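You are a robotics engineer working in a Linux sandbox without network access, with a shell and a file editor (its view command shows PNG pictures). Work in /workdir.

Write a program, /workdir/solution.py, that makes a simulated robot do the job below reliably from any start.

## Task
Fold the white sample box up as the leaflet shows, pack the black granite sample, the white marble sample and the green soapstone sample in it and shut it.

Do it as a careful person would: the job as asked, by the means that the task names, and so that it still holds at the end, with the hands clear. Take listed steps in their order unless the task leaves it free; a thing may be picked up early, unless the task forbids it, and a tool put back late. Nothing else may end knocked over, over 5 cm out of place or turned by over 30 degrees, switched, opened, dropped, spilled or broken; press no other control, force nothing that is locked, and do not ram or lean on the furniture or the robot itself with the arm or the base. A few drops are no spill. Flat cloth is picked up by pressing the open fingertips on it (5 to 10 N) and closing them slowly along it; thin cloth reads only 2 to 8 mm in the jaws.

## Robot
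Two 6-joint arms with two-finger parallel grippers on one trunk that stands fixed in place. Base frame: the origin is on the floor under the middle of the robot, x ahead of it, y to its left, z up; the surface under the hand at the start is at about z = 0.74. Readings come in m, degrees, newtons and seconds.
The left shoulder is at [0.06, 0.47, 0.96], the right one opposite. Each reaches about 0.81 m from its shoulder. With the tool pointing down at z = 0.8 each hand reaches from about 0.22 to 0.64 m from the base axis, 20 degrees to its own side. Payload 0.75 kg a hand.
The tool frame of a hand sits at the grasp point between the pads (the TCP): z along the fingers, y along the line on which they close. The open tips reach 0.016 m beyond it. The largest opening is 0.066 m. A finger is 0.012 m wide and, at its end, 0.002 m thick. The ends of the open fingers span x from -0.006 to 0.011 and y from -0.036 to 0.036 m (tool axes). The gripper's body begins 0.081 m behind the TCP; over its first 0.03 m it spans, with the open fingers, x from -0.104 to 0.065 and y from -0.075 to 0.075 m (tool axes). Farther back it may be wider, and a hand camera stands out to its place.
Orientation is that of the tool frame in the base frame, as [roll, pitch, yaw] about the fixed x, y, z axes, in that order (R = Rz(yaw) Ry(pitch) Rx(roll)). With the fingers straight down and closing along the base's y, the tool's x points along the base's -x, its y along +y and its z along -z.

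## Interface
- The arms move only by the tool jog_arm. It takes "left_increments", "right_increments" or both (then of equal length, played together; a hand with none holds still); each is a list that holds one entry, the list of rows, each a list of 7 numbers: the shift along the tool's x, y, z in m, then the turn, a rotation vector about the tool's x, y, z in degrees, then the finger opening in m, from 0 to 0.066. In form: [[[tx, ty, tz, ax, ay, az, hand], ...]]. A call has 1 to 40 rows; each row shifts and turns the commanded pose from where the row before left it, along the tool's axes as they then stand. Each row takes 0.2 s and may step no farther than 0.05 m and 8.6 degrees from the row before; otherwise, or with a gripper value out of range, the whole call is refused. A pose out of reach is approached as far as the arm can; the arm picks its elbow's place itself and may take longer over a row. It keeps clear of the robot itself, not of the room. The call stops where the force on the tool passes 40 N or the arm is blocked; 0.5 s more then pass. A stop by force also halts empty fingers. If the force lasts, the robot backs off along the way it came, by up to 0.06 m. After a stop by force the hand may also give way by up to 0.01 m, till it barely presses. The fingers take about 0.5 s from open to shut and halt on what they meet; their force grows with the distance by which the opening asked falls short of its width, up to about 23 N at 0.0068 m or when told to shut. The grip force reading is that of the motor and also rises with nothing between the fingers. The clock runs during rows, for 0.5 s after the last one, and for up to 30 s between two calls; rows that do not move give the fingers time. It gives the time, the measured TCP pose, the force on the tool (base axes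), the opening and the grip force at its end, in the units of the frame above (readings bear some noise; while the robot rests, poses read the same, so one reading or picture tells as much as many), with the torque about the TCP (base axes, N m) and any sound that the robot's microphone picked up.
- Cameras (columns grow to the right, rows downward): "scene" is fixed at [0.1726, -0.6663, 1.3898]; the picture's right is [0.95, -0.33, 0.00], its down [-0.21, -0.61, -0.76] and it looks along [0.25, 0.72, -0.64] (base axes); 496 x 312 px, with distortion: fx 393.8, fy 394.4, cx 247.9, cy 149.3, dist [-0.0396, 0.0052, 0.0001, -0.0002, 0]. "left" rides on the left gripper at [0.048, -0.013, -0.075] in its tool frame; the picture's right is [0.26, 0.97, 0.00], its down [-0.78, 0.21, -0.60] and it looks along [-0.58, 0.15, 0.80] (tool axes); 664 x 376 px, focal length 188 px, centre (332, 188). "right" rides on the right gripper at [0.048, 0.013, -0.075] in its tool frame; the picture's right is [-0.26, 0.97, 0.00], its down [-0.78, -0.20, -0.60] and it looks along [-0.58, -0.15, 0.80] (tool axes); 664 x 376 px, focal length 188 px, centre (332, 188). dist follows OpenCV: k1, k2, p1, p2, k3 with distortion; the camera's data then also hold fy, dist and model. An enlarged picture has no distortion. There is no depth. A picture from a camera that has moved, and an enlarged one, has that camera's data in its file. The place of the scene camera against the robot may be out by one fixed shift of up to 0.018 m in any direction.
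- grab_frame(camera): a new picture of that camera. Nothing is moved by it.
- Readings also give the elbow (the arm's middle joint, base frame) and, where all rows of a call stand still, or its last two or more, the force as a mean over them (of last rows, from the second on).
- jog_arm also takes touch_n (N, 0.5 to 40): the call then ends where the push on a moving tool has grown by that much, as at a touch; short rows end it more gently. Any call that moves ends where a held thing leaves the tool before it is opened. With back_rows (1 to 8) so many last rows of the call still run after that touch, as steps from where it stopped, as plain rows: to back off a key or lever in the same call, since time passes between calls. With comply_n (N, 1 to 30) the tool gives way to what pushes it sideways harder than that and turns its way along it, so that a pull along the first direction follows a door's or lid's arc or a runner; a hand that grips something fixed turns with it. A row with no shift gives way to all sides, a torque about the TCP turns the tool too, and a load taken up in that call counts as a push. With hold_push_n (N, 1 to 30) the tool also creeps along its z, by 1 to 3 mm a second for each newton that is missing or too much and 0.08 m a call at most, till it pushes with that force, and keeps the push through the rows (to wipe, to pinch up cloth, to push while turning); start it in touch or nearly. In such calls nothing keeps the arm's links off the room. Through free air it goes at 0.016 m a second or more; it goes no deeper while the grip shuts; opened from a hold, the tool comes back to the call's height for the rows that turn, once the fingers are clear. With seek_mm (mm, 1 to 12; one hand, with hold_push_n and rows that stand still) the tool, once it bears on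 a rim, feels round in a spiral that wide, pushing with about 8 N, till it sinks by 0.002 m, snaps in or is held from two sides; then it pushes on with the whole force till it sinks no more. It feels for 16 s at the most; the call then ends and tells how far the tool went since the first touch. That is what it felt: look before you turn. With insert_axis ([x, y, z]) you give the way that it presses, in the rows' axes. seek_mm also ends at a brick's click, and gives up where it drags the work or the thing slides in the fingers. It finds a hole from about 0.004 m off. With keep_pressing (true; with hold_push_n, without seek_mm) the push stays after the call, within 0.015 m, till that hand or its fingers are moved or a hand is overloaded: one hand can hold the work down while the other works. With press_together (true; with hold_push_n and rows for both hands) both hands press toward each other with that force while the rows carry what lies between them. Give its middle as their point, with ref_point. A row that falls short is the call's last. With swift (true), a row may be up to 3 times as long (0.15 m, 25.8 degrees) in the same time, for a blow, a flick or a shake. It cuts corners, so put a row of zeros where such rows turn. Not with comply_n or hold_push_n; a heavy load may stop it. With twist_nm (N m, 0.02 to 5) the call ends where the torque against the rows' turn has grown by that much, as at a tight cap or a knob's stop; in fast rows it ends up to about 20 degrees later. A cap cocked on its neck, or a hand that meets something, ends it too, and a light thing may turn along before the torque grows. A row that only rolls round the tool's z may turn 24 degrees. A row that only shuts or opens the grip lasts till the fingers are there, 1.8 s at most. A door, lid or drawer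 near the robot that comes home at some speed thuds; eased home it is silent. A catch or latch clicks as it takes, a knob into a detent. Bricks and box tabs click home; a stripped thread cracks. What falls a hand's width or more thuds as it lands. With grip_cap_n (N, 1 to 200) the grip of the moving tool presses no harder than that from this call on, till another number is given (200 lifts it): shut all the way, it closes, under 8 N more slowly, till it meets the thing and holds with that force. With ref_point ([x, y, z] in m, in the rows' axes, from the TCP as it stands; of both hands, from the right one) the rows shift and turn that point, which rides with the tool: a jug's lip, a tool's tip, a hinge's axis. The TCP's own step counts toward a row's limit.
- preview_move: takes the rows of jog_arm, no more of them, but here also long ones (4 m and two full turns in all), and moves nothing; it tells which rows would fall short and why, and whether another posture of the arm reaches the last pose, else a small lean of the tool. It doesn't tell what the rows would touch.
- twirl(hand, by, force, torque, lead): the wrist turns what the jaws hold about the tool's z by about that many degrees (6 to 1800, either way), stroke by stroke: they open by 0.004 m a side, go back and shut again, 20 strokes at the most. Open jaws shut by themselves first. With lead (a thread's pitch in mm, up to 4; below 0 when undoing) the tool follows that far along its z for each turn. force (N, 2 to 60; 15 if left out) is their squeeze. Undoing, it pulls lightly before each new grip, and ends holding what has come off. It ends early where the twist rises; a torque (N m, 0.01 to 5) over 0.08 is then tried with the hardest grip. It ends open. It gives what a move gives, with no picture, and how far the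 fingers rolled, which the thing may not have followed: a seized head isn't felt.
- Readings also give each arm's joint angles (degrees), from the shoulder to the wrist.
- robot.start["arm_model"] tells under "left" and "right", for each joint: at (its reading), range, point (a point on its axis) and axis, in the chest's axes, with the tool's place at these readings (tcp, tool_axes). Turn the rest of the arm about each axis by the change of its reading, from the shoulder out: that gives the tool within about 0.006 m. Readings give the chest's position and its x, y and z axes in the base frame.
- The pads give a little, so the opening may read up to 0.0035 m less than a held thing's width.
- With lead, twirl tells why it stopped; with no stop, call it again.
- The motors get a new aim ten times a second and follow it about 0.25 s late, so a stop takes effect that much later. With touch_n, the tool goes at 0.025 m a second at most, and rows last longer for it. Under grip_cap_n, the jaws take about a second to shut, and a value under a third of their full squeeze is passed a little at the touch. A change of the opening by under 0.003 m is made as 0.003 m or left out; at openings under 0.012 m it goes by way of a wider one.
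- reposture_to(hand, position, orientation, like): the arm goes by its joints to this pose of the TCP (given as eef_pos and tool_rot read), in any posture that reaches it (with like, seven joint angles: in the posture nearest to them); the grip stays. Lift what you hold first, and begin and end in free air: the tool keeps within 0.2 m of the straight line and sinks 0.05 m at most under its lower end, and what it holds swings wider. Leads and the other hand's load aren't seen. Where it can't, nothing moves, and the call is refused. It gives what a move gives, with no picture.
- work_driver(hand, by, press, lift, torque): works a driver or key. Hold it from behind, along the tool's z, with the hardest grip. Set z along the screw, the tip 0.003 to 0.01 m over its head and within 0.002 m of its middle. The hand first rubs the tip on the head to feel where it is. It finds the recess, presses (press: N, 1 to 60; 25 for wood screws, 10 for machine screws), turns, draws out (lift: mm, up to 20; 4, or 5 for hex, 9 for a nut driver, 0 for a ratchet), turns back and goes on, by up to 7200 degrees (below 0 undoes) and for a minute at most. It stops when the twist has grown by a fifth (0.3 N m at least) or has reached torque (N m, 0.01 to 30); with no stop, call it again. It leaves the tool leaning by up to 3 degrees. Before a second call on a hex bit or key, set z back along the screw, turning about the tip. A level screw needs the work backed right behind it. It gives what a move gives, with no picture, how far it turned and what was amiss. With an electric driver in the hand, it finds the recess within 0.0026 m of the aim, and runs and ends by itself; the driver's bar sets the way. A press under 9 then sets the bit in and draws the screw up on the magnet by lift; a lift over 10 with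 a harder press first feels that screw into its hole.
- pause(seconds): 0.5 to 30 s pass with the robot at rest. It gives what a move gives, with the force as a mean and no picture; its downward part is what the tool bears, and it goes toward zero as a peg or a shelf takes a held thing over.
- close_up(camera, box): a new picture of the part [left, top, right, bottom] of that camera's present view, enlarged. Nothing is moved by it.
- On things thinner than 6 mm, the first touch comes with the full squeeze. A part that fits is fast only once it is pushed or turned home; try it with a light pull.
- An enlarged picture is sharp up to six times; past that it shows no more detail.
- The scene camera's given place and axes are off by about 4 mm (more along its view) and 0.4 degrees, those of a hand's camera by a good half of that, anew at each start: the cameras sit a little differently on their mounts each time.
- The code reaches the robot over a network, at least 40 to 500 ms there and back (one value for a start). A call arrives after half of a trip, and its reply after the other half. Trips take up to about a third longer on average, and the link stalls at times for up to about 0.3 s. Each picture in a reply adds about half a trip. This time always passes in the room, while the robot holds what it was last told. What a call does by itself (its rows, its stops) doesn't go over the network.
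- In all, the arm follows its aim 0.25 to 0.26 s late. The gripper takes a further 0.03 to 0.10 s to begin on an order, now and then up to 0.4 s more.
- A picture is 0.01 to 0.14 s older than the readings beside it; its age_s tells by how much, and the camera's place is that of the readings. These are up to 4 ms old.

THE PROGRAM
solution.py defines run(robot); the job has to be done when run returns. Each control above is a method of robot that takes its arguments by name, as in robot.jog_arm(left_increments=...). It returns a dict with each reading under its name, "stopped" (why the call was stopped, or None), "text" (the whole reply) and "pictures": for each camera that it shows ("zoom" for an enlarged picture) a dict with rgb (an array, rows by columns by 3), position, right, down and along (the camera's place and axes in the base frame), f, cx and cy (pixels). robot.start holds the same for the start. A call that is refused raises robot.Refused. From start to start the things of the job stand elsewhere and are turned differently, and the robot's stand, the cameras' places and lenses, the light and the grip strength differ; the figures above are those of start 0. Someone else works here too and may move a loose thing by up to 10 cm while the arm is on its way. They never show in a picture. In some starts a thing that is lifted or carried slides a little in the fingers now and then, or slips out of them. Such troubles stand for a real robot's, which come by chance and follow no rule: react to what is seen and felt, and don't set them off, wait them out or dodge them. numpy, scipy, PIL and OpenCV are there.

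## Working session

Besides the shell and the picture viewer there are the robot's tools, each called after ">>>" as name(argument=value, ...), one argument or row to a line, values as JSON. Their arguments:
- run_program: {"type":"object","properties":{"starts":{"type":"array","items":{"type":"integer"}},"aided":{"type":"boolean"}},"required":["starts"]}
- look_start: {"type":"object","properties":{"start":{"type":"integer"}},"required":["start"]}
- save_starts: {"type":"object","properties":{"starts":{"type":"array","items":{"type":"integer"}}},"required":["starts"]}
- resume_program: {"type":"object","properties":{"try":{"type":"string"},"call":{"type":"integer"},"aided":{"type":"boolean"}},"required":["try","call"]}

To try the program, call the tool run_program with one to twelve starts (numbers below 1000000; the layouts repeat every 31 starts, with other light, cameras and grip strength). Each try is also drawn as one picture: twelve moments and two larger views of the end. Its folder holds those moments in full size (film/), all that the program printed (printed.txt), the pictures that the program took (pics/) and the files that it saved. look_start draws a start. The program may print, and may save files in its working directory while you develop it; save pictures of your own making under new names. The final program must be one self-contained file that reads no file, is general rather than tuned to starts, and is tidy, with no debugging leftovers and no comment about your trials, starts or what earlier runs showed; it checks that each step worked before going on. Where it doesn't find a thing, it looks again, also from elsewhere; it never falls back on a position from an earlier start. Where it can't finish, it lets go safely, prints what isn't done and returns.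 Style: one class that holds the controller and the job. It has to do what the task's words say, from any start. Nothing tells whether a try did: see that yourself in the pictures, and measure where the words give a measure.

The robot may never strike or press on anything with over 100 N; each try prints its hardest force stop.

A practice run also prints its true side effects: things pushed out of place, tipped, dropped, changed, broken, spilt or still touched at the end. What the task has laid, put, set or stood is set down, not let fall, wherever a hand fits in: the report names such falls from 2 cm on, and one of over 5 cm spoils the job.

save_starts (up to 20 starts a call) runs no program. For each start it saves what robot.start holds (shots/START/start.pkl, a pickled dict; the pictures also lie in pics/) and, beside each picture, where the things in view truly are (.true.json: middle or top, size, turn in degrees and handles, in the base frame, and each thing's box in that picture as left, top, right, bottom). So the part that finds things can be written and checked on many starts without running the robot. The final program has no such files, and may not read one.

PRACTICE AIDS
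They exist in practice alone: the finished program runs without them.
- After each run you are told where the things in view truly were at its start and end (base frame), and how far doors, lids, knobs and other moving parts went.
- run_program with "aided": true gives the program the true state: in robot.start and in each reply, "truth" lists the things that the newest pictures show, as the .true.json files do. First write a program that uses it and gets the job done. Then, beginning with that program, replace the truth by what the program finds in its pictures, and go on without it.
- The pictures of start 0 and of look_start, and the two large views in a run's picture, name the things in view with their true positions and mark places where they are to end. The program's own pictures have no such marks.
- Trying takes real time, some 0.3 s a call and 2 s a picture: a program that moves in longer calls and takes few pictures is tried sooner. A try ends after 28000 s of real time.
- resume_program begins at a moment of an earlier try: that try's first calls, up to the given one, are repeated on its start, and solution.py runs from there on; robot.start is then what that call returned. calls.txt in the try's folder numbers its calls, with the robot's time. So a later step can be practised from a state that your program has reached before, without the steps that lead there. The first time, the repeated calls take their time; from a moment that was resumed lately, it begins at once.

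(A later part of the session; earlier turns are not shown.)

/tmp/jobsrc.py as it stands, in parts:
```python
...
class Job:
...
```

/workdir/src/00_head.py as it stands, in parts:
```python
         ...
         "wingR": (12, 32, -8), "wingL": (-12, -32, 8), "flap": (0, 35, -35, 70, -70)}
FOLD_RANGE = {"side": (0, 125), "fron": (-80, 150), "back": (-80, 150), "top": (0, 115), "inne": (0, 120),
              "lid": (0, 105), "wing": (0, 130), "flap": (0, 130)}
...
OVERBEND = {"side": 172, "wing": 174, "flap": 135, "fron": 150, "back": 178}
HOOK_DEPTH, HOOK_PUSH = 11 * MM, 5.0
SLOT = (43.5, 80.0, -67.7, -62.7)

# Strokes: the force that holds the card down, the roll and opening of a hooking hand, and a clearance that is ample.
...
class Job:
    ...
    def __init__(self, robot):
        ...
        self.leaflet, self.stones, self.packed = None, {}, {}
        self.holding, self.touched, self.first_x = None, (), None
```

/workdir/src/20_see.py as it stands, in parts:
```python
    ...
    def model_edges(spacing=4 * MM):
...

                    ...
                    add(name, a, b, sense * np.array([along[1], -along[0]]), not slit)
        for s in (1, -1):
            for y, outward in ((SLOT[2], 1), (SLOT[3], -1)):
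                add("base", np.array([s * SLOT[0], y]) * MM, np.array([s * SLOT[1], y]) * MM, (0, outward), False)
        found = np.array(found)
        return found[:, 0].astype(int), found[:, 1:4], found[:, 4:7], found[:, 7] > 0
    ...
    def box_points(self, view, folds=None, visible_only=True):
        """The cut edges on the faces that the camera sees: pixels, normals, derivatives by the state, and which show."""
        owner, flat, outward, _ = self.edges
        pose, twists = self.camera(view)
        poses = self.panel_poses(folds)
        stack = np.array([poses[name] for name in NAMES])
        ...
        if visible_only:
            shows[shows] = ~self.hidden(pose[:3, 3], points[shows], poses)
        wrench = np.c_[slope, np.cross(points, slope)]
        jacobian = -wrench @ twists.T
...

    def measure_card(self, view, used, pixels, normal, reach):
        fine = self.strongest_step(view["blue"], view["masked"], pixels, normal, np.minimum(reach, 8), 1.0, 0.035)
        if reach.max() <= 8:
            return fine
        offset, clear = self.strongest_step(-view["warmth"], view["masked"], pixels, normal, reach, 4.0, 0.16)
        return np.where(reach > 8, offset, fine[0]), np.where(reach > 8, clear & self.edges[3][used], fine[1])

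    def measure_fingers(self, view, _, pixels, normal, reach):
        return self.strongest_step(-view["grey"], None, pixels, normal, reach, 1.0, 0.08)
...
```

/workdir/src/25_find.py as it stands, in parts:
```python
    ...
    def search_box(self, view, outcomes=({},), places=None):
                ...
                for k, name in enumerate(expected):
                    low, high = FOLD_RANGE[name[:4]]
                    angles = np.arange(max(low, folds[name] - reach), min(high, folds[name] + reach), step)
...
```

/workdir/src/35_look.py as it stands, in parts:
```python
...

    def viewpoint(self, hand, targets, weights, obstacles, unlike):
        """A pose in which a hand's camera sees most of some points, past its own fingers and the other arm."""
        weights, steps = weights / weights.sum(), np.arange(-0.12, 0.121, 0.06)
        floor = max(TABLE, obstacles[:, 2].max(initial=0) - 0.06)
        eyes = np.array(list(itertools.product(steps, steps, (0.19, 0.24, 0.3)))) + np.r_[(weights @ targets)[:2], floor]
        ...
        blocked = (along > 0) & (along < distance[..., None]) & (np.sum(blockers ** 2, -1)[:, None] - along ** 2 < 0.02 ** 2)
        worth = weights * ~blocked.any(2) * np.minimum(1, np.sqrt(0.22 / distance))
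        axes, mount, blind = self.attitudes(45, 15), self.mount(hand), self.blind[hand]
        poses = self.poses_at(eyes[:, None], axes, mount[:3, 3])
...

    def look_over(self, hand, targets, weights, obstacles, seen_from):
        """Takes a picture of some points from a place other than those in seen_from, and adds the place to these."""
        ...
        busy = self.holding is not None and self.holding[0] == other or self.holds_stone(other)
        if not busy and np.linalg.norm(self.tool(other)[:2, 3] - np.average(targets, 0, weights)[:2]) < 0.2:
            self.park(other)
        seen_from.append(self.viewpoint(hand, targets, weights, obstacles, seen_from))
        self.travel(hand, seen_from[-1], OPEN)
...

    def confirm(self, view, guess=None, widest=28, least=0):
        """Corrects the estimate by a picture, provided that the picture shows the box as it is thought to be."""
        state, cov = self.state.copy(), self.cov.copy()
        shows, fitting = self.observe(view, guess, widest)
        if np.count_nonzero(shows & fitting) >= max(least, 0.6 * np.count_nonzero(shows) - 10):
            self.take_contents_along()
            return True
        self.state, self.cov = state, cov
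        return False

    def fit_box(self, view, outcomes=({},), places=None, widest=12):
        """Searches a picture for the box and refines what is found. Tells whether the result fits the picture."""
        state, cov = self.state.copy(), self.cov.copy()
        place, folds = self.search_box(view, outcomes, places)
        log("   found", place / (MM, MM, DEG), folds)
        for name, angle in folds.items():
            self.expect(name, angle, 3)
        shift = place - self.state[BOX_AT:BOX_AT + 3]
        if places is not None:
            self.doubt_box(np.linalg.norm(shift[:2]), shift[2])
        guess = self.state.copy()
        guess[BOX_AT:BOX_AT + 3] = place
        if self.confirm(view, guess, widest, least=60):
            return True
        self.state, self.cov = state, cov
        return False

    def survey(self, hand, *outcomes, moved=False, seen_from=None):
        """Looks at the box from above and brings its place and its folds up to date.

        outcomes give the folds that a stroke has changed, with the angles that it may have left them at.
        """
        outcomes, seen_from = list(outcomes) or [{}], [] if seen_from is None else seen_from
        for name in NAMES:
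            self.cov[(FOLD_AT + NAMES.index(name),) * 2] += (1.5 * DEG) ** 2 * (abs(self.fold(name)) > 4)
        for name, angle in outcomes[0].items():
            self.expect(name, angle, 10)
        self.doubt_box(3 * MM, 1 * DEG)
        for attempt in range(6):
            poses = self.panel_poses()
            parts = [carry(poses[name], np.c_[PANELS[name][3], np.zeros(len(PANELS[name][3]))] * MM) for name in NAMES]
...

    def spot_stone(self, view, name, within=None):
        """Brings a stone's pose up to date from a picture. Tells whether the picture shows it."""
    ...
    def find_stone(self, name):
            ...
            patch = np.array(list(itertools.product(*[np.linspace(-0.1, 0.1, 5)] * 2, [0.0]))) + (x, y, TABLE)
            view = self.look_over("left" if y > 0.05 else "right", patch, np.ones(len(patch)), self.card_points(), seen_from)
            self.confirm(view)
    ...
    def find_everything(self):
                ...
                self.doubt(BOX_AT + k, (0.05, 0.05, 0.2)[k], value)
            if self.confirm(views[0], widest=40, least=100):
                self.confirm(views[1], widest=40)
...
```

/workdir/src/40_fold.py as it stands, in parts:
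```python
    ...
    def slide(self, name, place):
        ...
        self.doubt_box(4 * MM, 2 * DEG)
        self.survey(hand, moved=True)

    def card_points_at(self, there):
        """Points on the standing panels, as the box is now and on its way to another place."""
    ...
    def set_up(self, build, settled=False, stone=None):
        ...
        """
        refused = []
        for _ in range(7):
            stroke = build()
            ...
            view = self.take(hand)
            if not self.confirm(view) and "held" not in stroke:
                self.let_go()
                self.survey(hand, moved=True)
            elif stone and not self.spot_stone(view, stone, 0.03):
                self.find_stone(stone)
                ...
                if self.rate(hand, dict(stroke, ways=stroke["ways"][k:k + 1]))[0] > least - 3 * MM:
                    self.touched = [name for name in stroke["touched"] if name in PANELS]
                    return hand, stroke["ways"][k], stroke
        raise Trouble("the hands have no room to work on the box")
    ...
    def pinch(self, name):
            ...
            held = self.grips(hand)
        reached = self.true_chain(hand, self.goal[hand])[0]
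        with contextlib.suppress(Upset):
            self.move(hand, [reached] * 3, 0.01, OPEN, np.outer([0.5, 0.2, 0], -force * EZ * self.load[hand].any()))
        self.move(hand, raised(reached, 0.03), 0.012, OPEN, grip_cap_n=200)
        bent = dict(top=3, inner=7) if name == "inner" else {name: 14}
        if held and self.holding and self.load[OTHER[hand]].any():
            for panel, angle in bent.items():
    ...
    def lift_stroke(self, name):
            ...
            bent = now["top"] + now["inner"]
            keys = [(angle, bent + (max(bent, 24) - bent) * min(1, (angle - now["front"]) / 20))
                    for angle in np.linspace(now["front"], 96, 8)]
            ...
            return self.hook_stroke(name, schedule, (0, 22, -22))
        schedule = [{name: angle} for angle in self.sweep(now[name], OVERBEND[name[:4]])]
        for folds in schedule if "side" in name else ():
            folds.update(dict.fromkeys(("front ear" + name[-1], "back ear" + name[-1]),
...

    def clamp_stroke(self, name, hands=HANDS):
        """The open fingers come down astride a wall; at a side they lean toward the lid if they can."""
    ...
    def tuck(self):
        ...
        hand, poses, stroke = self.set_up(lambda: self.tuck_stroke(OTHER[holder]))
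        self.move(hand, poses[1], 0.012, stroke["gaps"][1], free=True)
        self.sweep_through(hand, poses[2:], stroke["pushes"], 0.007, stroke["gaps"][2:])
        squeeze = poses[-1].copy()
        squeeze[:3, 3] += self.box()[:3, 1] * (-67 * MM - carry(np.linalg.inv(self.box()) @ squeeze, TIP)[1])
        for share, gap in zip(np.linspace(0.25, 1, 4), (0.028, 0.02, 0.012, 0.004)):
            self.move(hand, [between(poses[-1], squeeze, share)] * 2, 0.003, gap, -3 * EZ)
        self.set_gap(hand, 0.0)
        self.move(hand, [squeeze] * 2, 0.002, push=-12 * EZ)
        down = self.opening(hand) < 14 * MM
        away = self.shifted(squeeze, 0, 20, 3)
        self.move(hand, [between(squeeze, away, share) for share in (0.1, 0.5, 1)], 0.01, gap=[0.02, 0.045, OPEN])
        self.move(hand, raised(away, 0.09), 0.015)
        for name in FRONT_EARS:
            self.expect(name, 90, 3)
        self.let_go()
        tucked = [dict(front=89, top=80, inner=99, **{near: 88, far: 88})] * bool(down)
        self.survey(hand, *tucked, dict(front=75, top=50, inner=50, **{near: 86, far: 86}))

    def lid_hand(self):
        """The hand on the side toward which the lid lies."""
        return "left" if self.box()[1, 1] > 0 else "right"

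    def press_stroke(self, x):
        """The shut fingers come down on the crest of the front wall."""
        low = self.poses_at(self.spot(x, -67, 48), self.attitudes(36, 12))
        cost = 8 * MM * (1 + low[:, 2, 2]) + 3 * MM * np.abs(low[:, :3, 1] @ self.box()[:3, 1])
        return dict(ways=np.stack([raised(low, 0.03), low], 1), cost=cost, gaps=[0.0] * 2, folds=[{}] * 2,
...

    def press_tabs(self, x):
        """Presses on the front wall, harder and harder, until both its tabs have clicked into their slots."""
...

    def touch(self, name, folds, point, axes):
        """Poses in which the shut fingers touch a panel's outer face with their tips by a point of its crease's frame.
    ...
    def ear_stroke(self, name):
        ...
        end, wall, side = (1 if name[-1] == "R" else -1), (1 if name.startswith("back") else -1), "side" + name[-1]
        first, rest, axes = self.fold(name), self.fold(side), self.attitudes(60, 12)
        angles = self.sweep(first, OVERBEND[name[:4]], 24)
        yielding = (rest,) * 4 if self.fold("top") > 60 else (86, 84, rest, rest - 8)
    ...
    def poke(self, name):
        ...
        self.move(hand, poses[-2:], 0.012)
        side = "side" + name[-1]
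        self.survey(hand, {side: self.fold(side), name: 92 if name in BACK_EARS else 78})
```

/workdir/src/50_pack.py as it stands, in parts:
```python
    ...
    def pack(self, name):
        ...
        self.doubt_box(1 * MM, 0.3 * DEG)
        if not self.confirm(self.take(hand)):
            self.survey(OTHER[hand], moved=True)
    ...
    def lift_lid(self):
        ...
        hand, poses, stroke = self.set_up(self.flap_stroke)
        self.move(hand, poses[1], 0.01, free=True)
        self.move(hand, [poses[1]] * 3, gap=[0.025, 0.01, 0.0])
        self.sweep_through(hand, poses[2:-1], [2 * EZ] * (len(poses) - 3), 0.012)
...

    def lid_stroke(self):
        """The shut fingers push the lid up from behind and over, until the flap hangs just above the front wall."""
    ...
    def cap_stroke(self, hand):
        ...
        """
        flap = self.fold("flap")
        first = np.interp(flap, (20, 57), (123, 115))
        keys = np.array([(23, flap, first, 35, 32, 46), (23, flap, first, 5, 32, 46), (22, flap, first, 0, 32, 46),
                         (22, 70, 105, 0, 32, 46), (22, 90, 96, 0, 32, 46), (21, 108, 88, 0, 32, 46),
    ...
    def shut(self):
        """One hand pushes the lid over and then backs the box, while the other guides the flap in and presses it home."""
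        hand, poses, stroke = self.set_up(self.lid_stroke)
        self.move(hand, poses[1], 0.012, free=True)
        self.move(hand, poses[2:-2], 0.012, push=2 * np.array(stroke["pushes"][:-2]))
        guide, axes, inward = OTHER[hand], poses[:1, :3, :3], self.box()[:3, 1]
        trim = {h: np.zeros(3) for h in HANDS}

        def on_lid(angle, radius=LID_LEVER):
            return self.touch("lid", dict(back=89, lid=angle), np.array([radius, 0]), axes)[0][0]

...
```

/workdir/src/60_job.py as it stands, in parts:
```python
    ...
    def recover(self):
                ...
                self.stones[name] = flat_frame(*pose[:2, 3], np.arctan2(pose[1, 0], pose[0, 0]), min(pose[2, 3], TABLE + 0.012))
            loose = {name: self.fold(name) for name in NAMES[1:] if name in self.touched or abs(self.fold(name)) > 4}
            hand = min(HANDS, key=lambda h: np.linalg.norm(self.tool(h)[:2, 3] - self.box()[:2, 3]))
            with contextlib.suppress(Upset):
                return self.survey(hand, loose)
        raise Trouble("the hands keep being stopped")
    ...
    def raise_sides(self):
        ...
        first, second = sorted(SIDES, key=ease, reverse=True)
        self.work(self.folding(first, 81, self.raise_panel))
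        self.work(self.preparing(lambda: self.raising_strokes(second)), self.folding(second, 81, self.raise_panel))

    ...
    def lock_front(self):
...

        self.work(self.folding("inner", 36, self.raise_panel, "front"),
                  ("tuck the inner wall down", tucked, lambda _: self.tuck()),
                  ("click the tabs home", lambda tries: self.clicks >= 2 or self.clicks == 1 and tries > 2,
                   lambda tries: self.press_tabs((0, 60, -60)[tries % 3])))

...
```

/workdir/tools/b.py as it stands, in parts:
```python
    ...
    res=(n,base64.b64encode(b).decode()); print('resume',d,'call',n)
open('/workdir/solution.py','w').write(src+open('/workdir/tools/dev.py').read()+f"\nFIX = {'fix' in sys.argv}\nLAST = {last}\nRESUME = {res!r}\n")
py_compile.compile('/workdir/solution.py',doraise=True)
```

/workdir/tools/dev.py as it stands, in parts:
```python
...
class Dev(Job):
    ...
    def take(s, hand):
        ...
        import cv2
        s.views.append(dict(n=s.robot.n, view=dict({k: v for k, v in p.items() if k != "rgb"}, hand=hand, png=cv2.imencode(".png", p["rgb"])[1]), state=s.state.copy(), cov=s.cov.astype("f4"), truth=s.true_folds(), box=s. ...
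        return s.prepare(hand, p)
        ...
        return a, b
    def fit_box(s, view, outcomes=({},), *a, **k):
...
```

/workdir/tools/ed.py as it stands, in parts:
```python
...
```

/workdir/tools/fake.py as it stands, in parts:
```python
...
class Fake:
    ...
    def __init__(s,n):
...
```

```bash
cd /workdir; python3 - <<'E'
import sys; sys.path.insert(0,'tools')
from ed import edit
edit('src/00_head.py',(('FOLD_RANGE = {','HOOK_DEPTH'),'''KIND = {name: name.rstrip("LR") for name in NAMES}
FOLD_RANGE = {"side": (0, 125), "front ear": (-80, 150), "back ear": (-80, 150), "front": (0, 95), "top": (0, 100),
              "inner": (0, 115), "back": (0, 95), "lid": (0, 105), "wing": (0, 130), "flap": (0, 130)}
LOCKED = {"front": 89.5, "top": 82, "inner": 97, **dict.fromkeys(SIDES + FRONT_EARS, 89.5)}
PINCH_PUSH, PINCH_BIAS, PINCH_GRIP, SEAT_GRIP = 23.0, 6.0, 15.0, 10.0
OVERBEND = {"side": 169, "wing": 174, "flap": 135, "front ear": 150, "back ear": 178}
'''),("SLOT = (43.5, 80.0, -67.7, -62.7)\n",""),
("self.holding, self.touched, self.first_x = None, (), None","self.holding, self.locked, self.first_x = None, {}, None"))
edit('src/25_find.py',("FOLD_RANGE[name[:4]]","FOLD_RANGE[KIND[name]]"))
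edit('src/20_see.py',(("        for s in (1, -1):\n            for y, outward in ((SLOT","        found = np.array(found)"),""),
('''            shows[shows] = ~self.hidden(pose[:3, 3], points[shows], poses)
''','''            shows &= sample(self.draw_box(view, pose, folds=folds), (pixels + 1.3 * normal)[None])[0] == 0
            shows[shows] = ~self.hidden(pose[:3, 3], points[shows], poses)
'''),
('"""The cut edges on the faces that the camera sees: pixels, normals, derivatives by the state, and which show."""','''"""The cut edges on the faces that the camera sees: pixels, normals, derivatives by the state, and which show.

        An edge shows only against something other than a white face of the box.
        """'''))
edit('src/35_look.py',(("    def confirm(","    def spot_stone"),'''    def confirm(self, view, guess=None, widest=28, least=0):
        """Corrects the estimate by a picture, provided that the picture shows the box as it is thought to be.

        Returns None if it does not, and otherwise the panels that are not quite where they were looked for.
        """
        state, cov = self.state.copy(), self.cov.copy()
        shows, fitting = self.observe(view, guess, widest)
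        if np.count_nonzero(shows & fitting) < max(least, 0.6 * np.count_nonzero(shows) - 6):
            self.state, self.cov = state, cov
            return None
        self.take_contents_along()
        shown, fitted = (np.bincount(self.edges[0][which], minlength=len(NAMES)) for which in (shows, shows & fitting))
        return [name for k, name in enumerate(NAMES) if name in self.loose() and fitted[k] < 0.5 * shown[k] - 4]

    def loose(self):
        """The panels that have been bent and are not locked, with their angles."""
        return {name: self.fold(name) for name in NAMES if abs(self.fold(name)) > 4 and name not in self.locked}

    def fit_box(self, view, outcomes, places=None, strict=True):
        """Searches a picture for the box and refines what is found. Tells whether the result fits the picture."""
        state, cov = self.state.copy(), self.cov.copy()
        for last in (False, True):
            place, folds = self.search_box(view, outcomes, places)
            log("   found", place / (MM, MM, DEG), {n: round(a) for n, a in folds.items()})
            for name, angle in folds.items():
                self.expect(name, angle, 3)
            shift = place - self.state[BOX_AT:BOX_AT + 3]
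            if places is not None:
                self.doubt_box(np.linalg.norm(shift[:2]), shift[2])
            guess = self.state.copy()
            guess[BOX_AT:BOX_AT + 3] = place
            amiss = self.confirm(view, guess, 12, least=50)
            log("   amiss", amiss)
            if amiss == [] or amiss and last and not strict:
                return True
            self.state, self.cov = state.copy(), cov.copy()
            loose = {name: self.fold(name) for name in self.loose() if KIND[name] not in ("top", "inner")}
            outcomes = [{**loose, **folds} for folds in outcomes]
        return False

    def survey(self, hand, *outcomes, moved=False, seen_from=None):
        """Looks at the box from above and brings its place and its folds up to date.

        outcomes give the folds that a stroke has changed, with the angles that it may have left them at.
        """
        outcomes = [{name: folds[name] for name in folds if name not in self.locked} for folds in outcomes] or [{}]
        seen_from = [] if seen_from is None else seen_from
        for name in self.loose():
            self.cov[(FOLD_AT + NAMES.index(name),) * 2] += (1.5 * DEG) ** 2
        for name, angle in outcomes[0].items():
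            self.expect(name, angle, 10)
        self.doubt_box(3 * MM, 1 * DEG)
        for attempt in range(6):
            poses = self.panel_poses()
            parts = [carry(poses[name], np.c_[PANELS[name][3], np.zeros(len(PANELS[name][3]))] * MM) for name in NAMES]
            weights = np.concatenate([np.full(len(part), (1 + 12 * (name in outcomes[0]) / (len(outcomes[0]) or 1)) / len(part))
                                      for name, part in zip(NAMES, parts)])
            obstacles = np.vstack([self.card_points(folds) for folds in outcomes])
            view = self.look_over(hand, np.vstack(parts), weights, obstacles, seen_from)
            around = np.array(list(itertools.product(range(-2, 3), repeat=3))) * (0.05, 0.05, 15 * DEG)
            if not moved and self.fit_box(view, outcomes, strict=attempt == 0):
                return
            if self.fit_box(view, outcomes, self.state[BOX_AT:BOX_AT + 3] + around, strict=attempt == 0):
                return
            if attempt:
                self.let_go()
            if attempt % 2 and not self.holds_stone(OTHER[hand]):
                hand = OTHER[hand]
        raise Trouble("the box cannot be made out")

    @contextlib.contextmanager
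    def stroke_by(self, hand, *outcomes):
        """Frames a stroke: whether it runs to its end or is stopped, a look then tells which outcome it had."""
        before = {name: self.fold(name) for name in outcomes[0]}
        try:
            yield
        except Upset:
            log("UPSET in stroke")
            self.free_hands()
            outcomes += (before,)
        self.survey(hand, *outcomes)

'''),
("if self.confirm(views[0], widest=40, least=100):","if self.confirm(views[0], widest=40, least=100) is not None:"))
edit('src/50_pack.py',("if not self.confirm(self.take(hand)):","if self.confirm(self.take(hand)) is None:"),
(("        self.move(hand, poses[1], 0.01, free=True)\n        self.move(hand, [poses[1]] * 3, gap=[0.025","    def lid_stroke"),
'''        with self.stroke_by(hand, dict(back=18, lid=2, flap=self.fold("flap"))):
            self.move(hand, poses[1], 0.01, free=True)
            self.move(hand, [poses[1]] * 3, gap=[0.025, 0.01, 0.0])
            self.sweep_through(hand, poses[2:-1], [2 * EZ] * (len(poses) - 3), 0.012)
            self.set_gap(hand, 0.04)
            self.move(hand, poses[-1], 0.015)

'''),
('''        """One hand pushes the lid over and then backs the box, while the other guides the flap in and presses it home."""
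        hand, poses, stroke = self.set_up(self.lid_stroke)
''','''        hand, poses, stroke = self.set_up(self.lid_stroke)
        flap = self.fold("flap")
        with self.stroke_by(OTHER[hand], dict(back=88, lid=93, flap=86), dict(back=52, lid=52, flap=flap)):
            self.swing_lid(hand, poses, stroke)

    def swing_lid(self, hand, poses, stroke):
        """One hand pushes the lid over and then backs the box, while the other guides the flap in and presses it home."""
'''),
('''        flap = self.fold("flap")
        self.survey(guide, dict(back=88, lid=93, flap=86), dict(back=52, lid=52, flap=flap), dict(back=25, lid=10, flap=flap))
''',''))
edit('src/40_fold.py',
("        self.survey(hand, moved=True)\n\n    def card_points_at","        self.survey(hand, {name: max(self.fold(name), 85)}, moved=True)\n\n    def card_points_at"),
("        refused = []\n        for _ in range(7):","        refused, doubts = [], 0\n        for _ in range(8):"),
('''            if not self.confirm(view) and "held" not in stroke:
                self.let_go()
                self.survey(hand, moved=True)
''','''            amiss = self.confirm(view)
            if (amiss is None or {*amiss} & {*stroke["touched"]}) and "held" not in stroke and doubts < 1 + (amiss is None):
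                doubts += 1
                self.let_go()
                self.survey(hand, moved=amiss is None)
'''),
('''                    self.touched = [name for name in stroke["touched"] if name in PANELS]
''',''),
(("        reached = self.true_chain(hand, self.goal[hand])[0]\n","        bent = dict(top=3"),'''        reached = self.true_chain(hand, self.goal[hand])[0]
        with contextlib.suppress(Upset):
            self.move(hand, [reached] * 3 + [raised(reached, 3 * MM)], 0.01, [self.opening(hand) - 3 * MM] * 2 + [OPEN] * 2,
                      np.outer([0.5, 0.2, 0, 0], -force * EZ * self.load[hand].any()))
        self.move(hand, raised(reached, 0.03), 0.012, OPEN, grip_cap_n=200)
'''),
("OVERBEND[name[:4]])]\n        for folds in","OVERBEND[KIND[name]])]\n        for folds in"),("self.sweep(first, OVERBEND[name[:4]], 24)","self.sweep(first, OVERBEND[KIND[name]], 24)"),
('''            keys = [(angle, bent + (max(bent, 24)''','''            keys = [(angle, bent + (max(bent, 24)'''),
(("        self.move(hand, poses[1], 0.01, free=True)\n        self.move(hand, poses[[2, 3, 3]]","    def clamp_stroke"),'''        rest = {"side": {name: 83, "front ear" + name[-1]: -30, "back ear" + name[-1]: -30},
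                "inner": dict(front=45), "wing": {name: 93}, "flap": {name: 57}}[KIND[name]]
        with self.stroke_by(hand, rest):
            self.move(hand, poses[1], 0.01, free=True)
            self.move(hand, poses[[2, 3, 3]], 0.004, push=np.outer([0, 0.5, 1], -HOOK_PUSH * stroke["out"]), at=at)
            self.sweep_through(hand, poses[4:-1], stroke["pushes"][1:], 0.005, stroke["gaps"][4:-1], at)
            self.move(hand, poses[-1], 0.012)

'''),
(("        self.move(hand, poses[1], 0.012, stroke[\"gaps\"][1], free=True)","    def lid_hand"),'''        self.move(hand, poses[1], 0.012, stroke["gaps"][1], free=True)
        squeeze = self.shifted(poses[-1], 0, -67 - carry(np.linalg.inv(self.box()) @ poses[-1], TIP)[1] / MM, 0)
        with self.stroke_by(hand, dict(front=70, top=40, inner=40)):
            self.sweep_through(hand, poses[2:], stroke["pushes"], 0.007, stroke["gaps"][2:])
            for share, gap in zip((0.25, 0.5, 0.75, 1, 1), (0.028, 0.02, 0.012, 0.004, 0)):
                with contextlib.suppress(Upset):
                    self.move(hand, [between(poses[-1], squeeze, share)] * 2, 0.003, gap, -3 * EZ)
            if self.opening(hand) < 14 * MM:
                self.seat(hand, raised(squeeze, 3 * MM))
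            self.move(hand, [self.shifted(squeeze, 0, y, 8) for y in (2, 10, 20)], 0.01, gap=[0.02, 0.045, OPEN])
            self.move(hand, self.shifted(squeeze, 0, 20, 90), 0.015)
            self.let_go()

    def seat(self, hand, pose):
        """Grips the double wall and draws its inner layer down, so that the tabs find their slots."""
        for name, angle in dict(LOCKED, top=75, inner=103).items():
            self.expect(name, angle, 2)
        with contextlib.suppress(Upset):
            self.move(hand, [raised(pose, 2 * MM), raised(pose, 8 * MM)], 0.005, 0.016)
            self.set_gap(hand, 0.0, grip_cap_n=SEAT_GRIP)
            for force in (4, 10, 16):
                if self.clicks < 2 and self.force(hand)[2] < 26:
                    self.move(hand, [pose] * 2, 0.003, push=-force * EZ)
        self.set_gap(hand, 0.016, grip_cap_n=200)

'''),
(("    def press_tabs","    def touch("),'''    def reseat(self):
        """Takes the double wall anew, for when its tabs have come to stand beside their slots."""
        hand, poses, _ = self.set_up(lambda: self.clamp_stroke("front"))
        with self.stroke_by(hand, {}):
            self.move(hand, poses[1:], 0.012, free=True)
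            self.seat(hand, poses[-1])
            self.move(hand, poses[::-1], 0.012, 0.04)

    def press_tabs(self, x):
        """Presses on the front wall, harder and harder, until both its tabs have clicked into their slots."""
        hand, poses, _ = self.set_up(lambda: self.press_stroke(x))
        with self.stroke_by(hand, {}):
            for force in (8, 16, 24, 30):
                if self.clicks < 2:
                    self.move(hand, [poses[1]] * 2, 0.005, push=-force * EZ)
            self.move(hand, poses[::-1], 0.01)

'''),
(("        self.move(hand, poses[1], 0.012, free=True)\n        self.sweep_through(hand, poses[2:-2]","else 78})"),'''        side = "side" + name[-1]
        with self.stroke_by(hand, {side: self.fold(side) - (15 if name in BACK_EARS else 5), name: 92 if name in BACK_EARS else 80}):
            self.move(hand, poses[1], 0.012, free=True)
            self.sweep_through(hand, poses[2:-2], stroke["pushes"], 0.008)
            self.move(hand, poses[-2:], 0.012)
#X'''),("#Xelse 78})\n",""))
E
tail -12 src/40_fold.py
```

```text
        stroke["pushes"] = stroke["pushes"] * np.interp(np.r_[first, angles], (140, 178), (1, 5))[:, None]
        return dict(stroke, cost=20 * MM * tipping.clip(0.3) + 6 * MM * (1 + axes[:, 2, 2]),
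                    holds=[(end * x, wall * y) for x in (0, -35) for y in (-30, 0)])

    def poke(self, name):
        """Folds an ear in, well past the angle at which it is to rest."""
        hand, poses, stroke = self.set_up(lambda: self.ear_stroke(name))
        side = "side" + name[-1]
        with self.stroke_by(hand, {side: self.fold(side) - (15 if name in BACK_EARS else 5), name: 92 if name in BACK_EARS else 80}):
            self.move(hand, poses[1], 0.012, free=True)
            self.sweep_through(hand, poses[2:-2], stroke["pushes"], 0.008)
            self.move(hand, poses[-2:], 0.012)
```

```bash
cd /workdir; python3 - <<'E'
import sys; sys.path.insert(0,'tools')
from ed import edit
edit('src/00_head.py',("self.holding, self.locked, self.first_x = None, {}, None","self.holding, self.first_x = None, None"),
("PINCH_PUSH, PINCH_BIAS","TUCKED, SPRUNG = dict(front=89.5), dict(front=60, top=40, inner=40)\nPINCH_PUSH, PINCH_BIAS"))
edit('src/35_look.py',('''    def loose(self):''','''    def locked(self):
        """The panels that the tabs hold fast, with their angles."""
        return LOCKED if self.clicks >= 2 else {}

    def loose(self):'''),("name not in self.locked}\n","name not in self.locked()}\n"),("name not in self.locked} for","name not in self.locked()} for"),
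("        for name, angle in outcomes[0].items():\n            self.expect(name, angle, 10)\n","        for name, angle in {**outcomes[0], **self.locked()}.items():\n            self.expect(name, angle, 10 if name in outcomes[0] else 0.3)\n"),
('''        before = {name: self.fold(name) for name in outcomes[0]}
        try:
            yield
''','''        outcomes, before = list(outcomes), {name: self.fold(name) for name in outcomes[0]}
        try:
            yield outcomes
'''),("outcomes += (before,)","outcomes.append(before)"))
edit('src/40_fold.py',("with self.stroke_by(hand, dict(front=70, top=40, inner=40)):","with self.stroke_by(hand, SPRUNG) as outcomes:"),
("            if self.opening(hand) < 14 * MM:\n","            if 6 * MM < self.opening(hand) < 14 * MM:\n                outcomes.insert(0, TUCKED)\n"),
("        with self.stroke_by(hand, {}):\n            self.move(hand, poses[1:]","        with self.stroke_by(hand, TUCKED, SPRUNG):\n            self.move(hand, poses[1:]"),
("        with self.stroke_by(hand, {}):\n            for force","        with self.stroke_by(hand, TUCKED, SPRUNG):\n            for force"))
edit('src/50_pack.py',("dict(back=52, lid=52, flap=flap)):","dict(back=52, lid=52, flap=flap),\n                            dict(back=25, lid=10, flap=flap)):"))
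edit('src/60_job.py',('''            loose = {name: self.fold(name) for name in NAMES[1:] if name in self.touched or abs(self.fold(name)) > 4}
''',''),("return self.survey(hand, loose)","return self.survey(hand)"),
("self.folding(first, 81,","self.folding(first, 77,"),("self.folding(second, 81,","self.folding(second, 77,"),
('''                   lambda tries: self.press_tabs((0, 60, -60)[tries % 3])))''','''                   click))'''),
('''        self.work(self.folding("inner", 36''','''        def click(tries):
            if tries and not self.clicks:
                self.reseat()
            if self.clicks < 2:
                self.press_tabs((0, 0, 60, -60, 0)[tries])

        self.work(self.folding("inner", 36'''))
edit('tools/dev.py',('''    def fit_box(s, view, outcomes=({},), *a, **k):
        s.views[-1].setdefault("fit", (s.state.copy(), s.cov.astype("f4"), outcomes, a))''','''    def fit_box(s, view, outcomes=({},), *a, **k):
        s.views[-1].setdefault("fit", (s.state.copy(), s.cov.astype("f4"), outcomes, a))'''),("stones=dict(s.stones), leaflet","clicks=s.clicks, stones=dict(s.stones), leaflet"))
edit('tools/fake.py',("def confirm(s,*a,**k): return True","def confirm(s,*a,**k): s.take_contents_along(); return []"),
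("        def press_tabs","        def tuck(s): F.wall=True; super().tuck(); F.wall=False\n        def press_tabs"),("packing=False;gripcard=False","packing=False;gripcard=False;wall=False"),("max(w[6],.003*(s.gripcard))","max(w[6],.003*(s.gripcard),.0085*s.wall)"))
edit('tools/rv.py',("    return j,old(j,v),v","    j.clicks=v.get('clicks',0)\n    return j,old(j,v),v"),("else: ok=j.confirm(view)","else: ok=j.confirm(view)\n    out['ok']=ok"))
E
cat > tools/batch.py <<'E'
"""batch.py RUN_START...: replays every logged look; prints those that are refused or wrong"""
import sys; sys.path.insert(0,'/workdir/tools')
from rv import *
for r in sys.argv[1:]:
    n=len(load(r)['views']); ratios=[]
    for k in range(2,n):
        j,view,v,ok,sf=replay(r,k); e,f=errs(j,v,6); a,b=(sf[0]&sf[1]).sum(),sf[0].sum(); ratios.append(a/max(b,1))
        f={n:d for n,d in f.items() if not(n in FRONT_EARS+('top','inner') and j.fold('top')>60)}
        if ok in (None,False) or isinstance(ok,list) and ok or f or a<.7*b: print(r,k,'fit' if 'fit' in v else 'confirm',ok,f'{a}/{b}',e,f,flush=True)
    print(r,'ratios',np.percentile(ratios,[5,25,50])*100)
E
(python3 tools/batch.py 48_0 48_2 > /tmp/b1.txt 2>&1 & sleep 3; python3 tools/batch.py 48_26 48_15 > /tmp/b2.txt 2>&1; wait); cat /tmp/b1.txt /tmp/b2.txt | cut -c1-160
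```

```text
48_0 9 fit False 152/173 [-4.6  0.7 -0.6] {}
48_0 12 fit True 164/200 [-8.4 -2.2 -0.6] {'front earR': 23}
48_0 13 confirm [] 33/35 [-3.4  0.3 -0.4] {'back earR': 23}
48_0 14 fit True 263/290 [-4.2 -0.9 -0.7] {'back earR': 23}
48_0 17 confirm ['back earL'] 60/80 [-5.  -0.5 -1. ] {}
48_0 26 fit False 219/258 [-5.4 -0.1 -0.7] {'top': 7}
48_0 27 confirm [] 101/113 [-3.4  0.2 -1. ] {'top': 6}
48_0 28 confirm [] 64/74 [-4.7 -2.3 -0.3] {'top': 6}
48_0 29 confirm [] 59/69 [-6.2 -1.  -0.7] {'top': 6}
48_0 31 confirm ['front'] 43/66 [-5.4 -3.  -0.1] {}
48_0 32 fit False 160/200 [-4.7 -0.7 -0.1] {'back earR': -8, 'back earL': -14}
48_0 44 fit True 202/213 [-5.4 -0.3 -0.3] {'front': 6}
48_0 46 fit True 196/209 [-5.4 -0.2 -0.2] {'front': 6}
48_0 ratios [77.7 87.9 93.9]
48_2 10 fit False 109/128 [ 3.1 -3.3 -0.2] {}
48_2 11 confirm ['front earR'] 65/86 [ 2.9 -3.3 -0.1] {}
48_2 16 fit False 128/214 [-3.  -9.3 -0.5] {'sideR': -26, 'front earL': 22, 'back earL': 22}
48_2 17 confirm ['front earL'] 65/91 [-3.5 -8.1 -0.3] {'front earR': -12}
48_2 18 fit True 249/298 [-5.4 -9.6 -0.6] {'back earL': 20}
48_2 19 confirm [] 33/34 [ 2.8 -5.7  0.3] {'front earR': -12}
48_2 29 fit True 219/262 [ 2.1 -5.3 -0.2] {'front': -13, 'top': 16, 'inner': 6}
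48_2 31 confirm [] 85/94 [ 0.9 -3.7 -1. ] {'front earR': -9}
48_2 32 confirm [] 59/62 [-1.5 -6.  -0.9] {'front earR': -9}
48_2 34 confirm ['front'] 34/53 [ 1.4 -2.6  0. ] {}
48_2 35 fit False 170/202 [ 1.8 -4.  -1. ] {'front': 6}
48_2 36 confirm ['front'] 42/52 [-0.5 -2.3 -0.9] {}
48_2 38 confirm ['front'] 27/45 [-0.3  1.4 -1.3] {}
48_2 39 fit False 176/211 [ 0.8 -3.1 -1.2] {}
48_2 40 confirm ['front'] 25/46 [-0.2 -0.3 -1.5] {}
48_2 41 fit False 169/206 [ 1.3 -3.1 -1.1] {}
48_2 42 confirm ['front'] 53/73 [ 1.  -0.8 -0.6] {}
48_2 43 fit False 192/217 [ 0.5 -4.9 -0.3] {}
48_2 ratios [59.8 80.6 89.5]
48_26 14 fit True 192/214 [ 6.6 -1.1  0.1] {'back earL': -26}
48_26 16 fit False 190/231 [ 6.5 -1.6  0.3] {}
48_26 23 confirm [] 11/16 [ 4.9 -3.  -0.3] {}
48_26 31 fit False 137/167 [ 4.  -0.6 -0.4] {'top': 13}
48_26 32 confirm [] 145/150 [ 4.9 -0.7 -0.4] {'inner': 7}
48_26 35 confirm [] 46/57 [ 6.5 -0.8  0.3] {'front earL': -8}
48_26 36 confirm [] 46/49 [ 3.6 -0.8 -0. ] {'front earL': -8}
48_26 37 fit False 169/205 [ 4.6 -0.8  0. ] {'front': -21, 'top': -70, 'inner': -90, 'front earR': -20, 'front earL': -15}
48_26 38 fit True 211/239 [ 5.6 -1.8 -0.1] {'top': -71, 'inner': -92, 'front earL': -8}
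48_26 41 confirm ['front'] 48/67 [ 4.8 -1.6 -0. ] {}
48_26 45 confirm ['front'] 44/62 [ 4.8 -1.   0. ] {}
48_26 47 confirm ['front'] 40/57 [ 5.5 -0.2  0. ] {}
48_26 49 confirm ['front'] 45/63 [ 5.2 -0.5 -0.1] {}
48_26 51 confirm ['front'] 42/58 [ 5.1 -0.5 -0.2] {}
48_26 ratios [71.2 82.1 89.6]
48_15 31 fit True 148/170 [ 0.5 -3.8  0.2] {'top': 10}
48_15 32 confirm ['front'] 140/157 [ 1.8 -2.2  0.3] {}
48_15 ratios [87.6 93.8 97.8]
```

```bash
cd /workdir; python3 tools/rv.py 48_0:9,14,31 48_26:14,16,41 48_2:10,16,35 cols=3 scale=0.95 | cut -c1-120
```

```text
48_0 9 fit False 152 173 [-4.6  0.7 -0.6] {}
48_0 14 fit True 263 290 [-4.2 -0.9 -0.7] {'back earR': 23}
48_0 31 confirm ['front'] 43 66 [-5.4 -3.  -0.1] {}
48_26 14 fit True 192 214 [ 6.6 -1.1  0.1] {'back earL': -26}
48_26 16 fit False 190 231 [ 6.5 -1.6  0.3] {'sideR': 3}
48_26 41 confirm ['front'] 48 67 [ 4.8 -1.6 -0. ] {'front earR': -5, 'front earL': -5}
48_2 10 fit False 109 128 [ 3.1 -3.3 -0.2] {}
48_2 16 fit False 128 214 [-3.  -9.3 -0.5] {'sideR': -26, 'front earL': 22, 'back earL': 22}
48_2 35 fit False 170 202 [ 1.8 -4.  -1. ] {'front': 6, 'top': 19, 'inner': -18, 'back earR': 5, 'back earL': 3}
```

View /tmp/m.png

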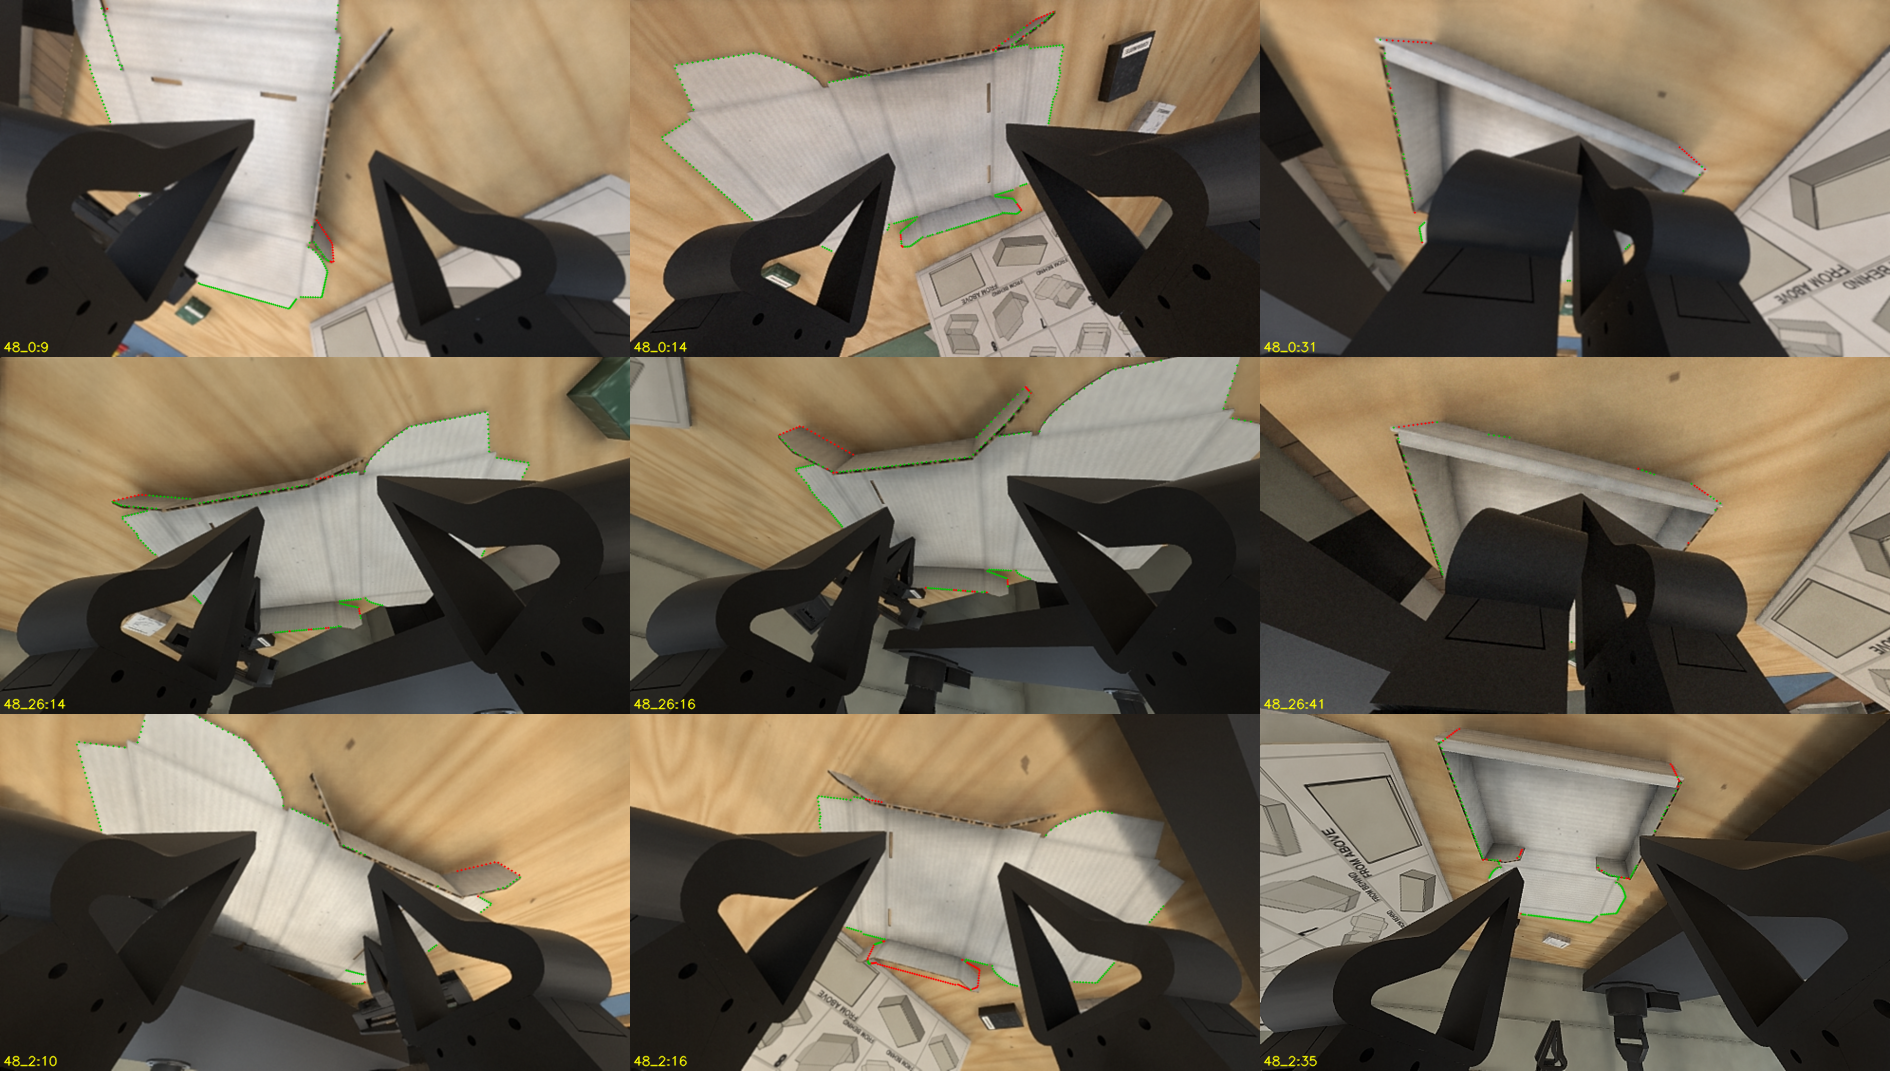

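```bash
cd /workdir; python3 - <<'E'
import sys; sys.path.insert(0,'tools')
from ed import edit
edit('src/20_see.py',(("    def measure_card","    def measure_fingers"),'''    def measure_card(self, view, used, pixels, normal, reach):
        """Finds edges of the card: near by their brightness, far off and in the shade by their colour."""
        near, sharp = self.strongest_step(view["blue"], view["masked"], pixels, normal, np.minimum(reach, 8), 1.0, 0.035)
        far, clear = self.strongest_step(-view["warmth"], view["masked"], pixels, normal, reach, 4.0, 0.16)
        sharp &= reach <= 8
        return np.where(sharp, near, far), sharp | clear & (self.edges[3][used] | (reach <= 8))

'''))
edit('src/35_look.py',('''    def viewpoint(self, hand, targets, weights, obstacles, unlike):
        """A pose in which a hand's camera sees most of some points, past its own fingers and the other arm."""
        weights, steps = weights / weights.sum(), np.arange(-0.12, 0.121, 0.06)
''','''    def viewpoint(self, hand, targets, faces, obstacles, unlike):
        """A pose in which a hand's camera sees most of some points, past its own fingers and the other arm.

        faces tell for each point from where it is best seen, and by their length how much it counts.
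        """
        weights, steps = np.linalg.norm(faces, axis=1) / np.linalg.norm(faces, axis=1).sum(), np.arange(-0.12, 0.121, 0.06)
'''),
("        worth = weights * ~blocked.any(2) * np.minimum(1, np.sqrt(0.22 / distance))\n",
"""        facing = np.interp(-np.sum(unit(sights) * unit(faces), -1), (-0.5, -0.1, 0.1, 0.45), (0.8, 0.2, 0.2, 1))
        worth = weights * ~blocked.any(2) * np.minimum(1, np.sqrt(0.22 / distance)) * facing
"""),
("def look_over(self, hand, targets, weights, obstacles, seen_from):","def look_over(self, hand, targets, faces, obstacles, seen_from):"),
("np.average(targets, 0, weights)[:2]) < 0.2:","targets[:, :2].mean(0)) < 0.2:"),("self.viewpoint(hand, targets, weights, obstacles, seen_from)","self.viewpoint(hand, targets, faces, obstacles, seen_from)"),
(("            weights = np.concatenate([np.full(len(part)","            obstacles = np.vstack([self.card"),'''            faces = [poses[name][:3, 2] * (1 + 12 * (name in outcomes[0]) / (len(outcomes[0]) or 1)) / len(part)
                     for name, part in zip(NAMES, parts) for _ in part]
'''),("np.vstack(parts), weights, obstacles","np.vstack(parts), np.array(faces), obstacles"),("patch, np.ones(len(patch)), self","patch, 0 * patch + EZ, self"))
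edit('src/40_fold.py',("        first, rest, axes = self.fold(name), self.fold(side), self.attitudes(60, 12)\n","        rest, axes = self.fold(side), self.attitudes(60, 12)\n        first = min(self.fold(name), -42) if self.fold(name) < 0 else self.fold(name) - 8\n"))
E
(python3 tools/batch.py 48_0 48_2 > /tmp/b1.txt 2>&1 & sleep 3; python3 tools/batch.py 48_26 48_15 > /tmp/b2.txt 2>&1; wait); cat /tmp/b1.txt /tmp/b2.txt | cut -c1-160
```

```text
48_0 12 fit True 164/202 [-8.5 -2.3 -0.6] {'front earR': 23}
48_0 13 confirm [] 33/35 [-3.4  0.3 -0.4] {'back earR': 23}
48_0 14 fit True 281/286 [-4.3 -1.  -0.7] {'back earR': 23}
48_0 26 fit True 249/259 [-5.3 -0.  -0.7] {'top': 6}
48_0 27 confirm [] 104/113 [-3.5  0.4 -1. ] {'top': 6}
48_0 28 confirm [] 66/74 [-4.7 -2.3 -0.3] {'top': 6}
48_0 29 confirm [] 57/64 [-6.2 -1.1 -0.7] {'top': 6}
48_0 32 fit True 179/201 [-4.6 -0.8 -0.1] {'back earR': -7, 'back earL': -14}
48_0 46 fit True 205/211 [-5.3 -0.1 -0.2] {'front': 7}
48_0 ratios [89.1 93.4 97.1]
48_2 16 fit False 137/213 [-3.1 -9.1 -0.5] {'sideR': -26, 'front earL': 22, 'back earL': 22}
48_2 17 confirm [] 89/91 [-3.1 -8.1 -0.4] {'front earR': -12}
48_2 19 confirm [] 33/34 [ 2.8 -5.7  0.3] {'front earR': -12}
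48_2 29 fit True 228/259 [ 2.3 -5.1 -0.2] {'front': -11, 'top': 14}
48_2 31 confirm [] 90/93 [ 0.9 -3.7 -1. ] {'front earR': -9}
48_2 32 confirm [] 60/63 [-1.4 -6.1 -0.9] {'front earR': -9}
48_2 34 confirm [] 35/52 [ 1.7 -4.3 -0.2] {}
48_2 38 confirm ['front'] 26/45 [-0.3  1.5 -1.3] {}
48_2 39 fit False 181/212 [ 1.1 -3.3 -1.2] {}
48_2 40 confirm ['front'] 32/53 [ 0.6 -2.2 -1.7] {}
48_2 41 fit False 178/208 [ 1.9 -3.9 -1. ] {}
48_2 ratios [60.6 88.1 96.8]
48_26 14 fit True 203/215 [ 6.6 -1.2  0.1] {'back earL': -26}
48_26 31 fit True 156/169 [ 4.2 -0.7 -0.5] {'top': 12}
48_26 32 confirm [] 143/146 [ 4.9 -0.8 -0.4] {'inner': 7}
48_26 35 confirm [] 53/59 [ 6.4 -1.2  0.4] {'front earL': -8}
48_26 36 confirm [] 46/49 [ 3.6 -0.8 -0. ] {'front earL': -8}
48_26 37 fit False 175/206 [ 4.6 -0.6  0. ] {'front': -21, 'top': -70, 'inner': -90, 'front earR': -20, 'front earL': -15}
48_26 38 fit True 218/240 [ 5.7 -1.8 -0.2] {'top': -71, 'inner': -92, 'front earL': -8}
48_26 ratios [87.9 92.5 96.7]
48_15 31 fit True 151/168 [ 0.5 -3.7  0.2] {'top': 9}
48_15 ratios [90.3 95.3 98.3]
```

```bash
cd /workdir; python3 - <<'E'
import sys; sys.path.insert(0,'tools')
from ed import edit
edit('src/35_look.py',('loose = {name: self.fold(name) for name in self.loose() if KIND[name] not in ("top", "inner")}','loose = {name: self.fold(name) for name in amiss or self.loose() if name not in ("top", "inner")}'))
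from rv import *
VERBOSE[0]=1
j,view,v=job_at('48_2',16); st,cov,oc,a=v['fit']; j.state,j.cov=st.copy(),cov.astype(float); print(oc,v['truth'],v['box'],j.state[BOX_AT:BOX_AT+3]/(MM,MM,DEG))
e,cam=j.card_evidence(view); place,folds=j.search_box(view,oc); print(place/(MM,MM,DEG),folds)
m1=j.draw_box(view,cam,place,folds); m0=j.draw_box(view,cam,place,v['truth'])
print(j.support(e,m1),j.support(e,m0))
sheet([overlay(ev(e/2),m1,m0)[130:330,150:480],overlay(v['view']['rgb'],j.cover(view,[j.leaflet_solid(j.leaflet)]))[130:330,150:480]],['',''],2,1.1)
E
```

```text
[{'sideR': np.float64(89.83477075227036), 'front earR': np.float64(-39.39886532502934), 'back earR': np.float64(-39.68939659545951), 'sideL': np.float64(14.935619223410969)}] {'front': -0.0, 'top': -0.0, 'inner': -0.0, 'back': -0.0, 'lid': 0.0, 'sideR': 89.2, 'back earR': -39.6, 'sideL': 87.0, 'front earL': -22.4, 'back earL': -22.4, 'wingL': 0.0} ([0.417, 0.019, 0.742], 37.0, 0) [396.8  -1.9  34.9]
[417.8  14.1  37.2] {'sideR': np.float64(55.5), 'front earR': np.float64(-51.5), 'back earR': np.float64(-41.0), 'sideL': np.float64(85.5)}
55585.953125 57845.8203125
```

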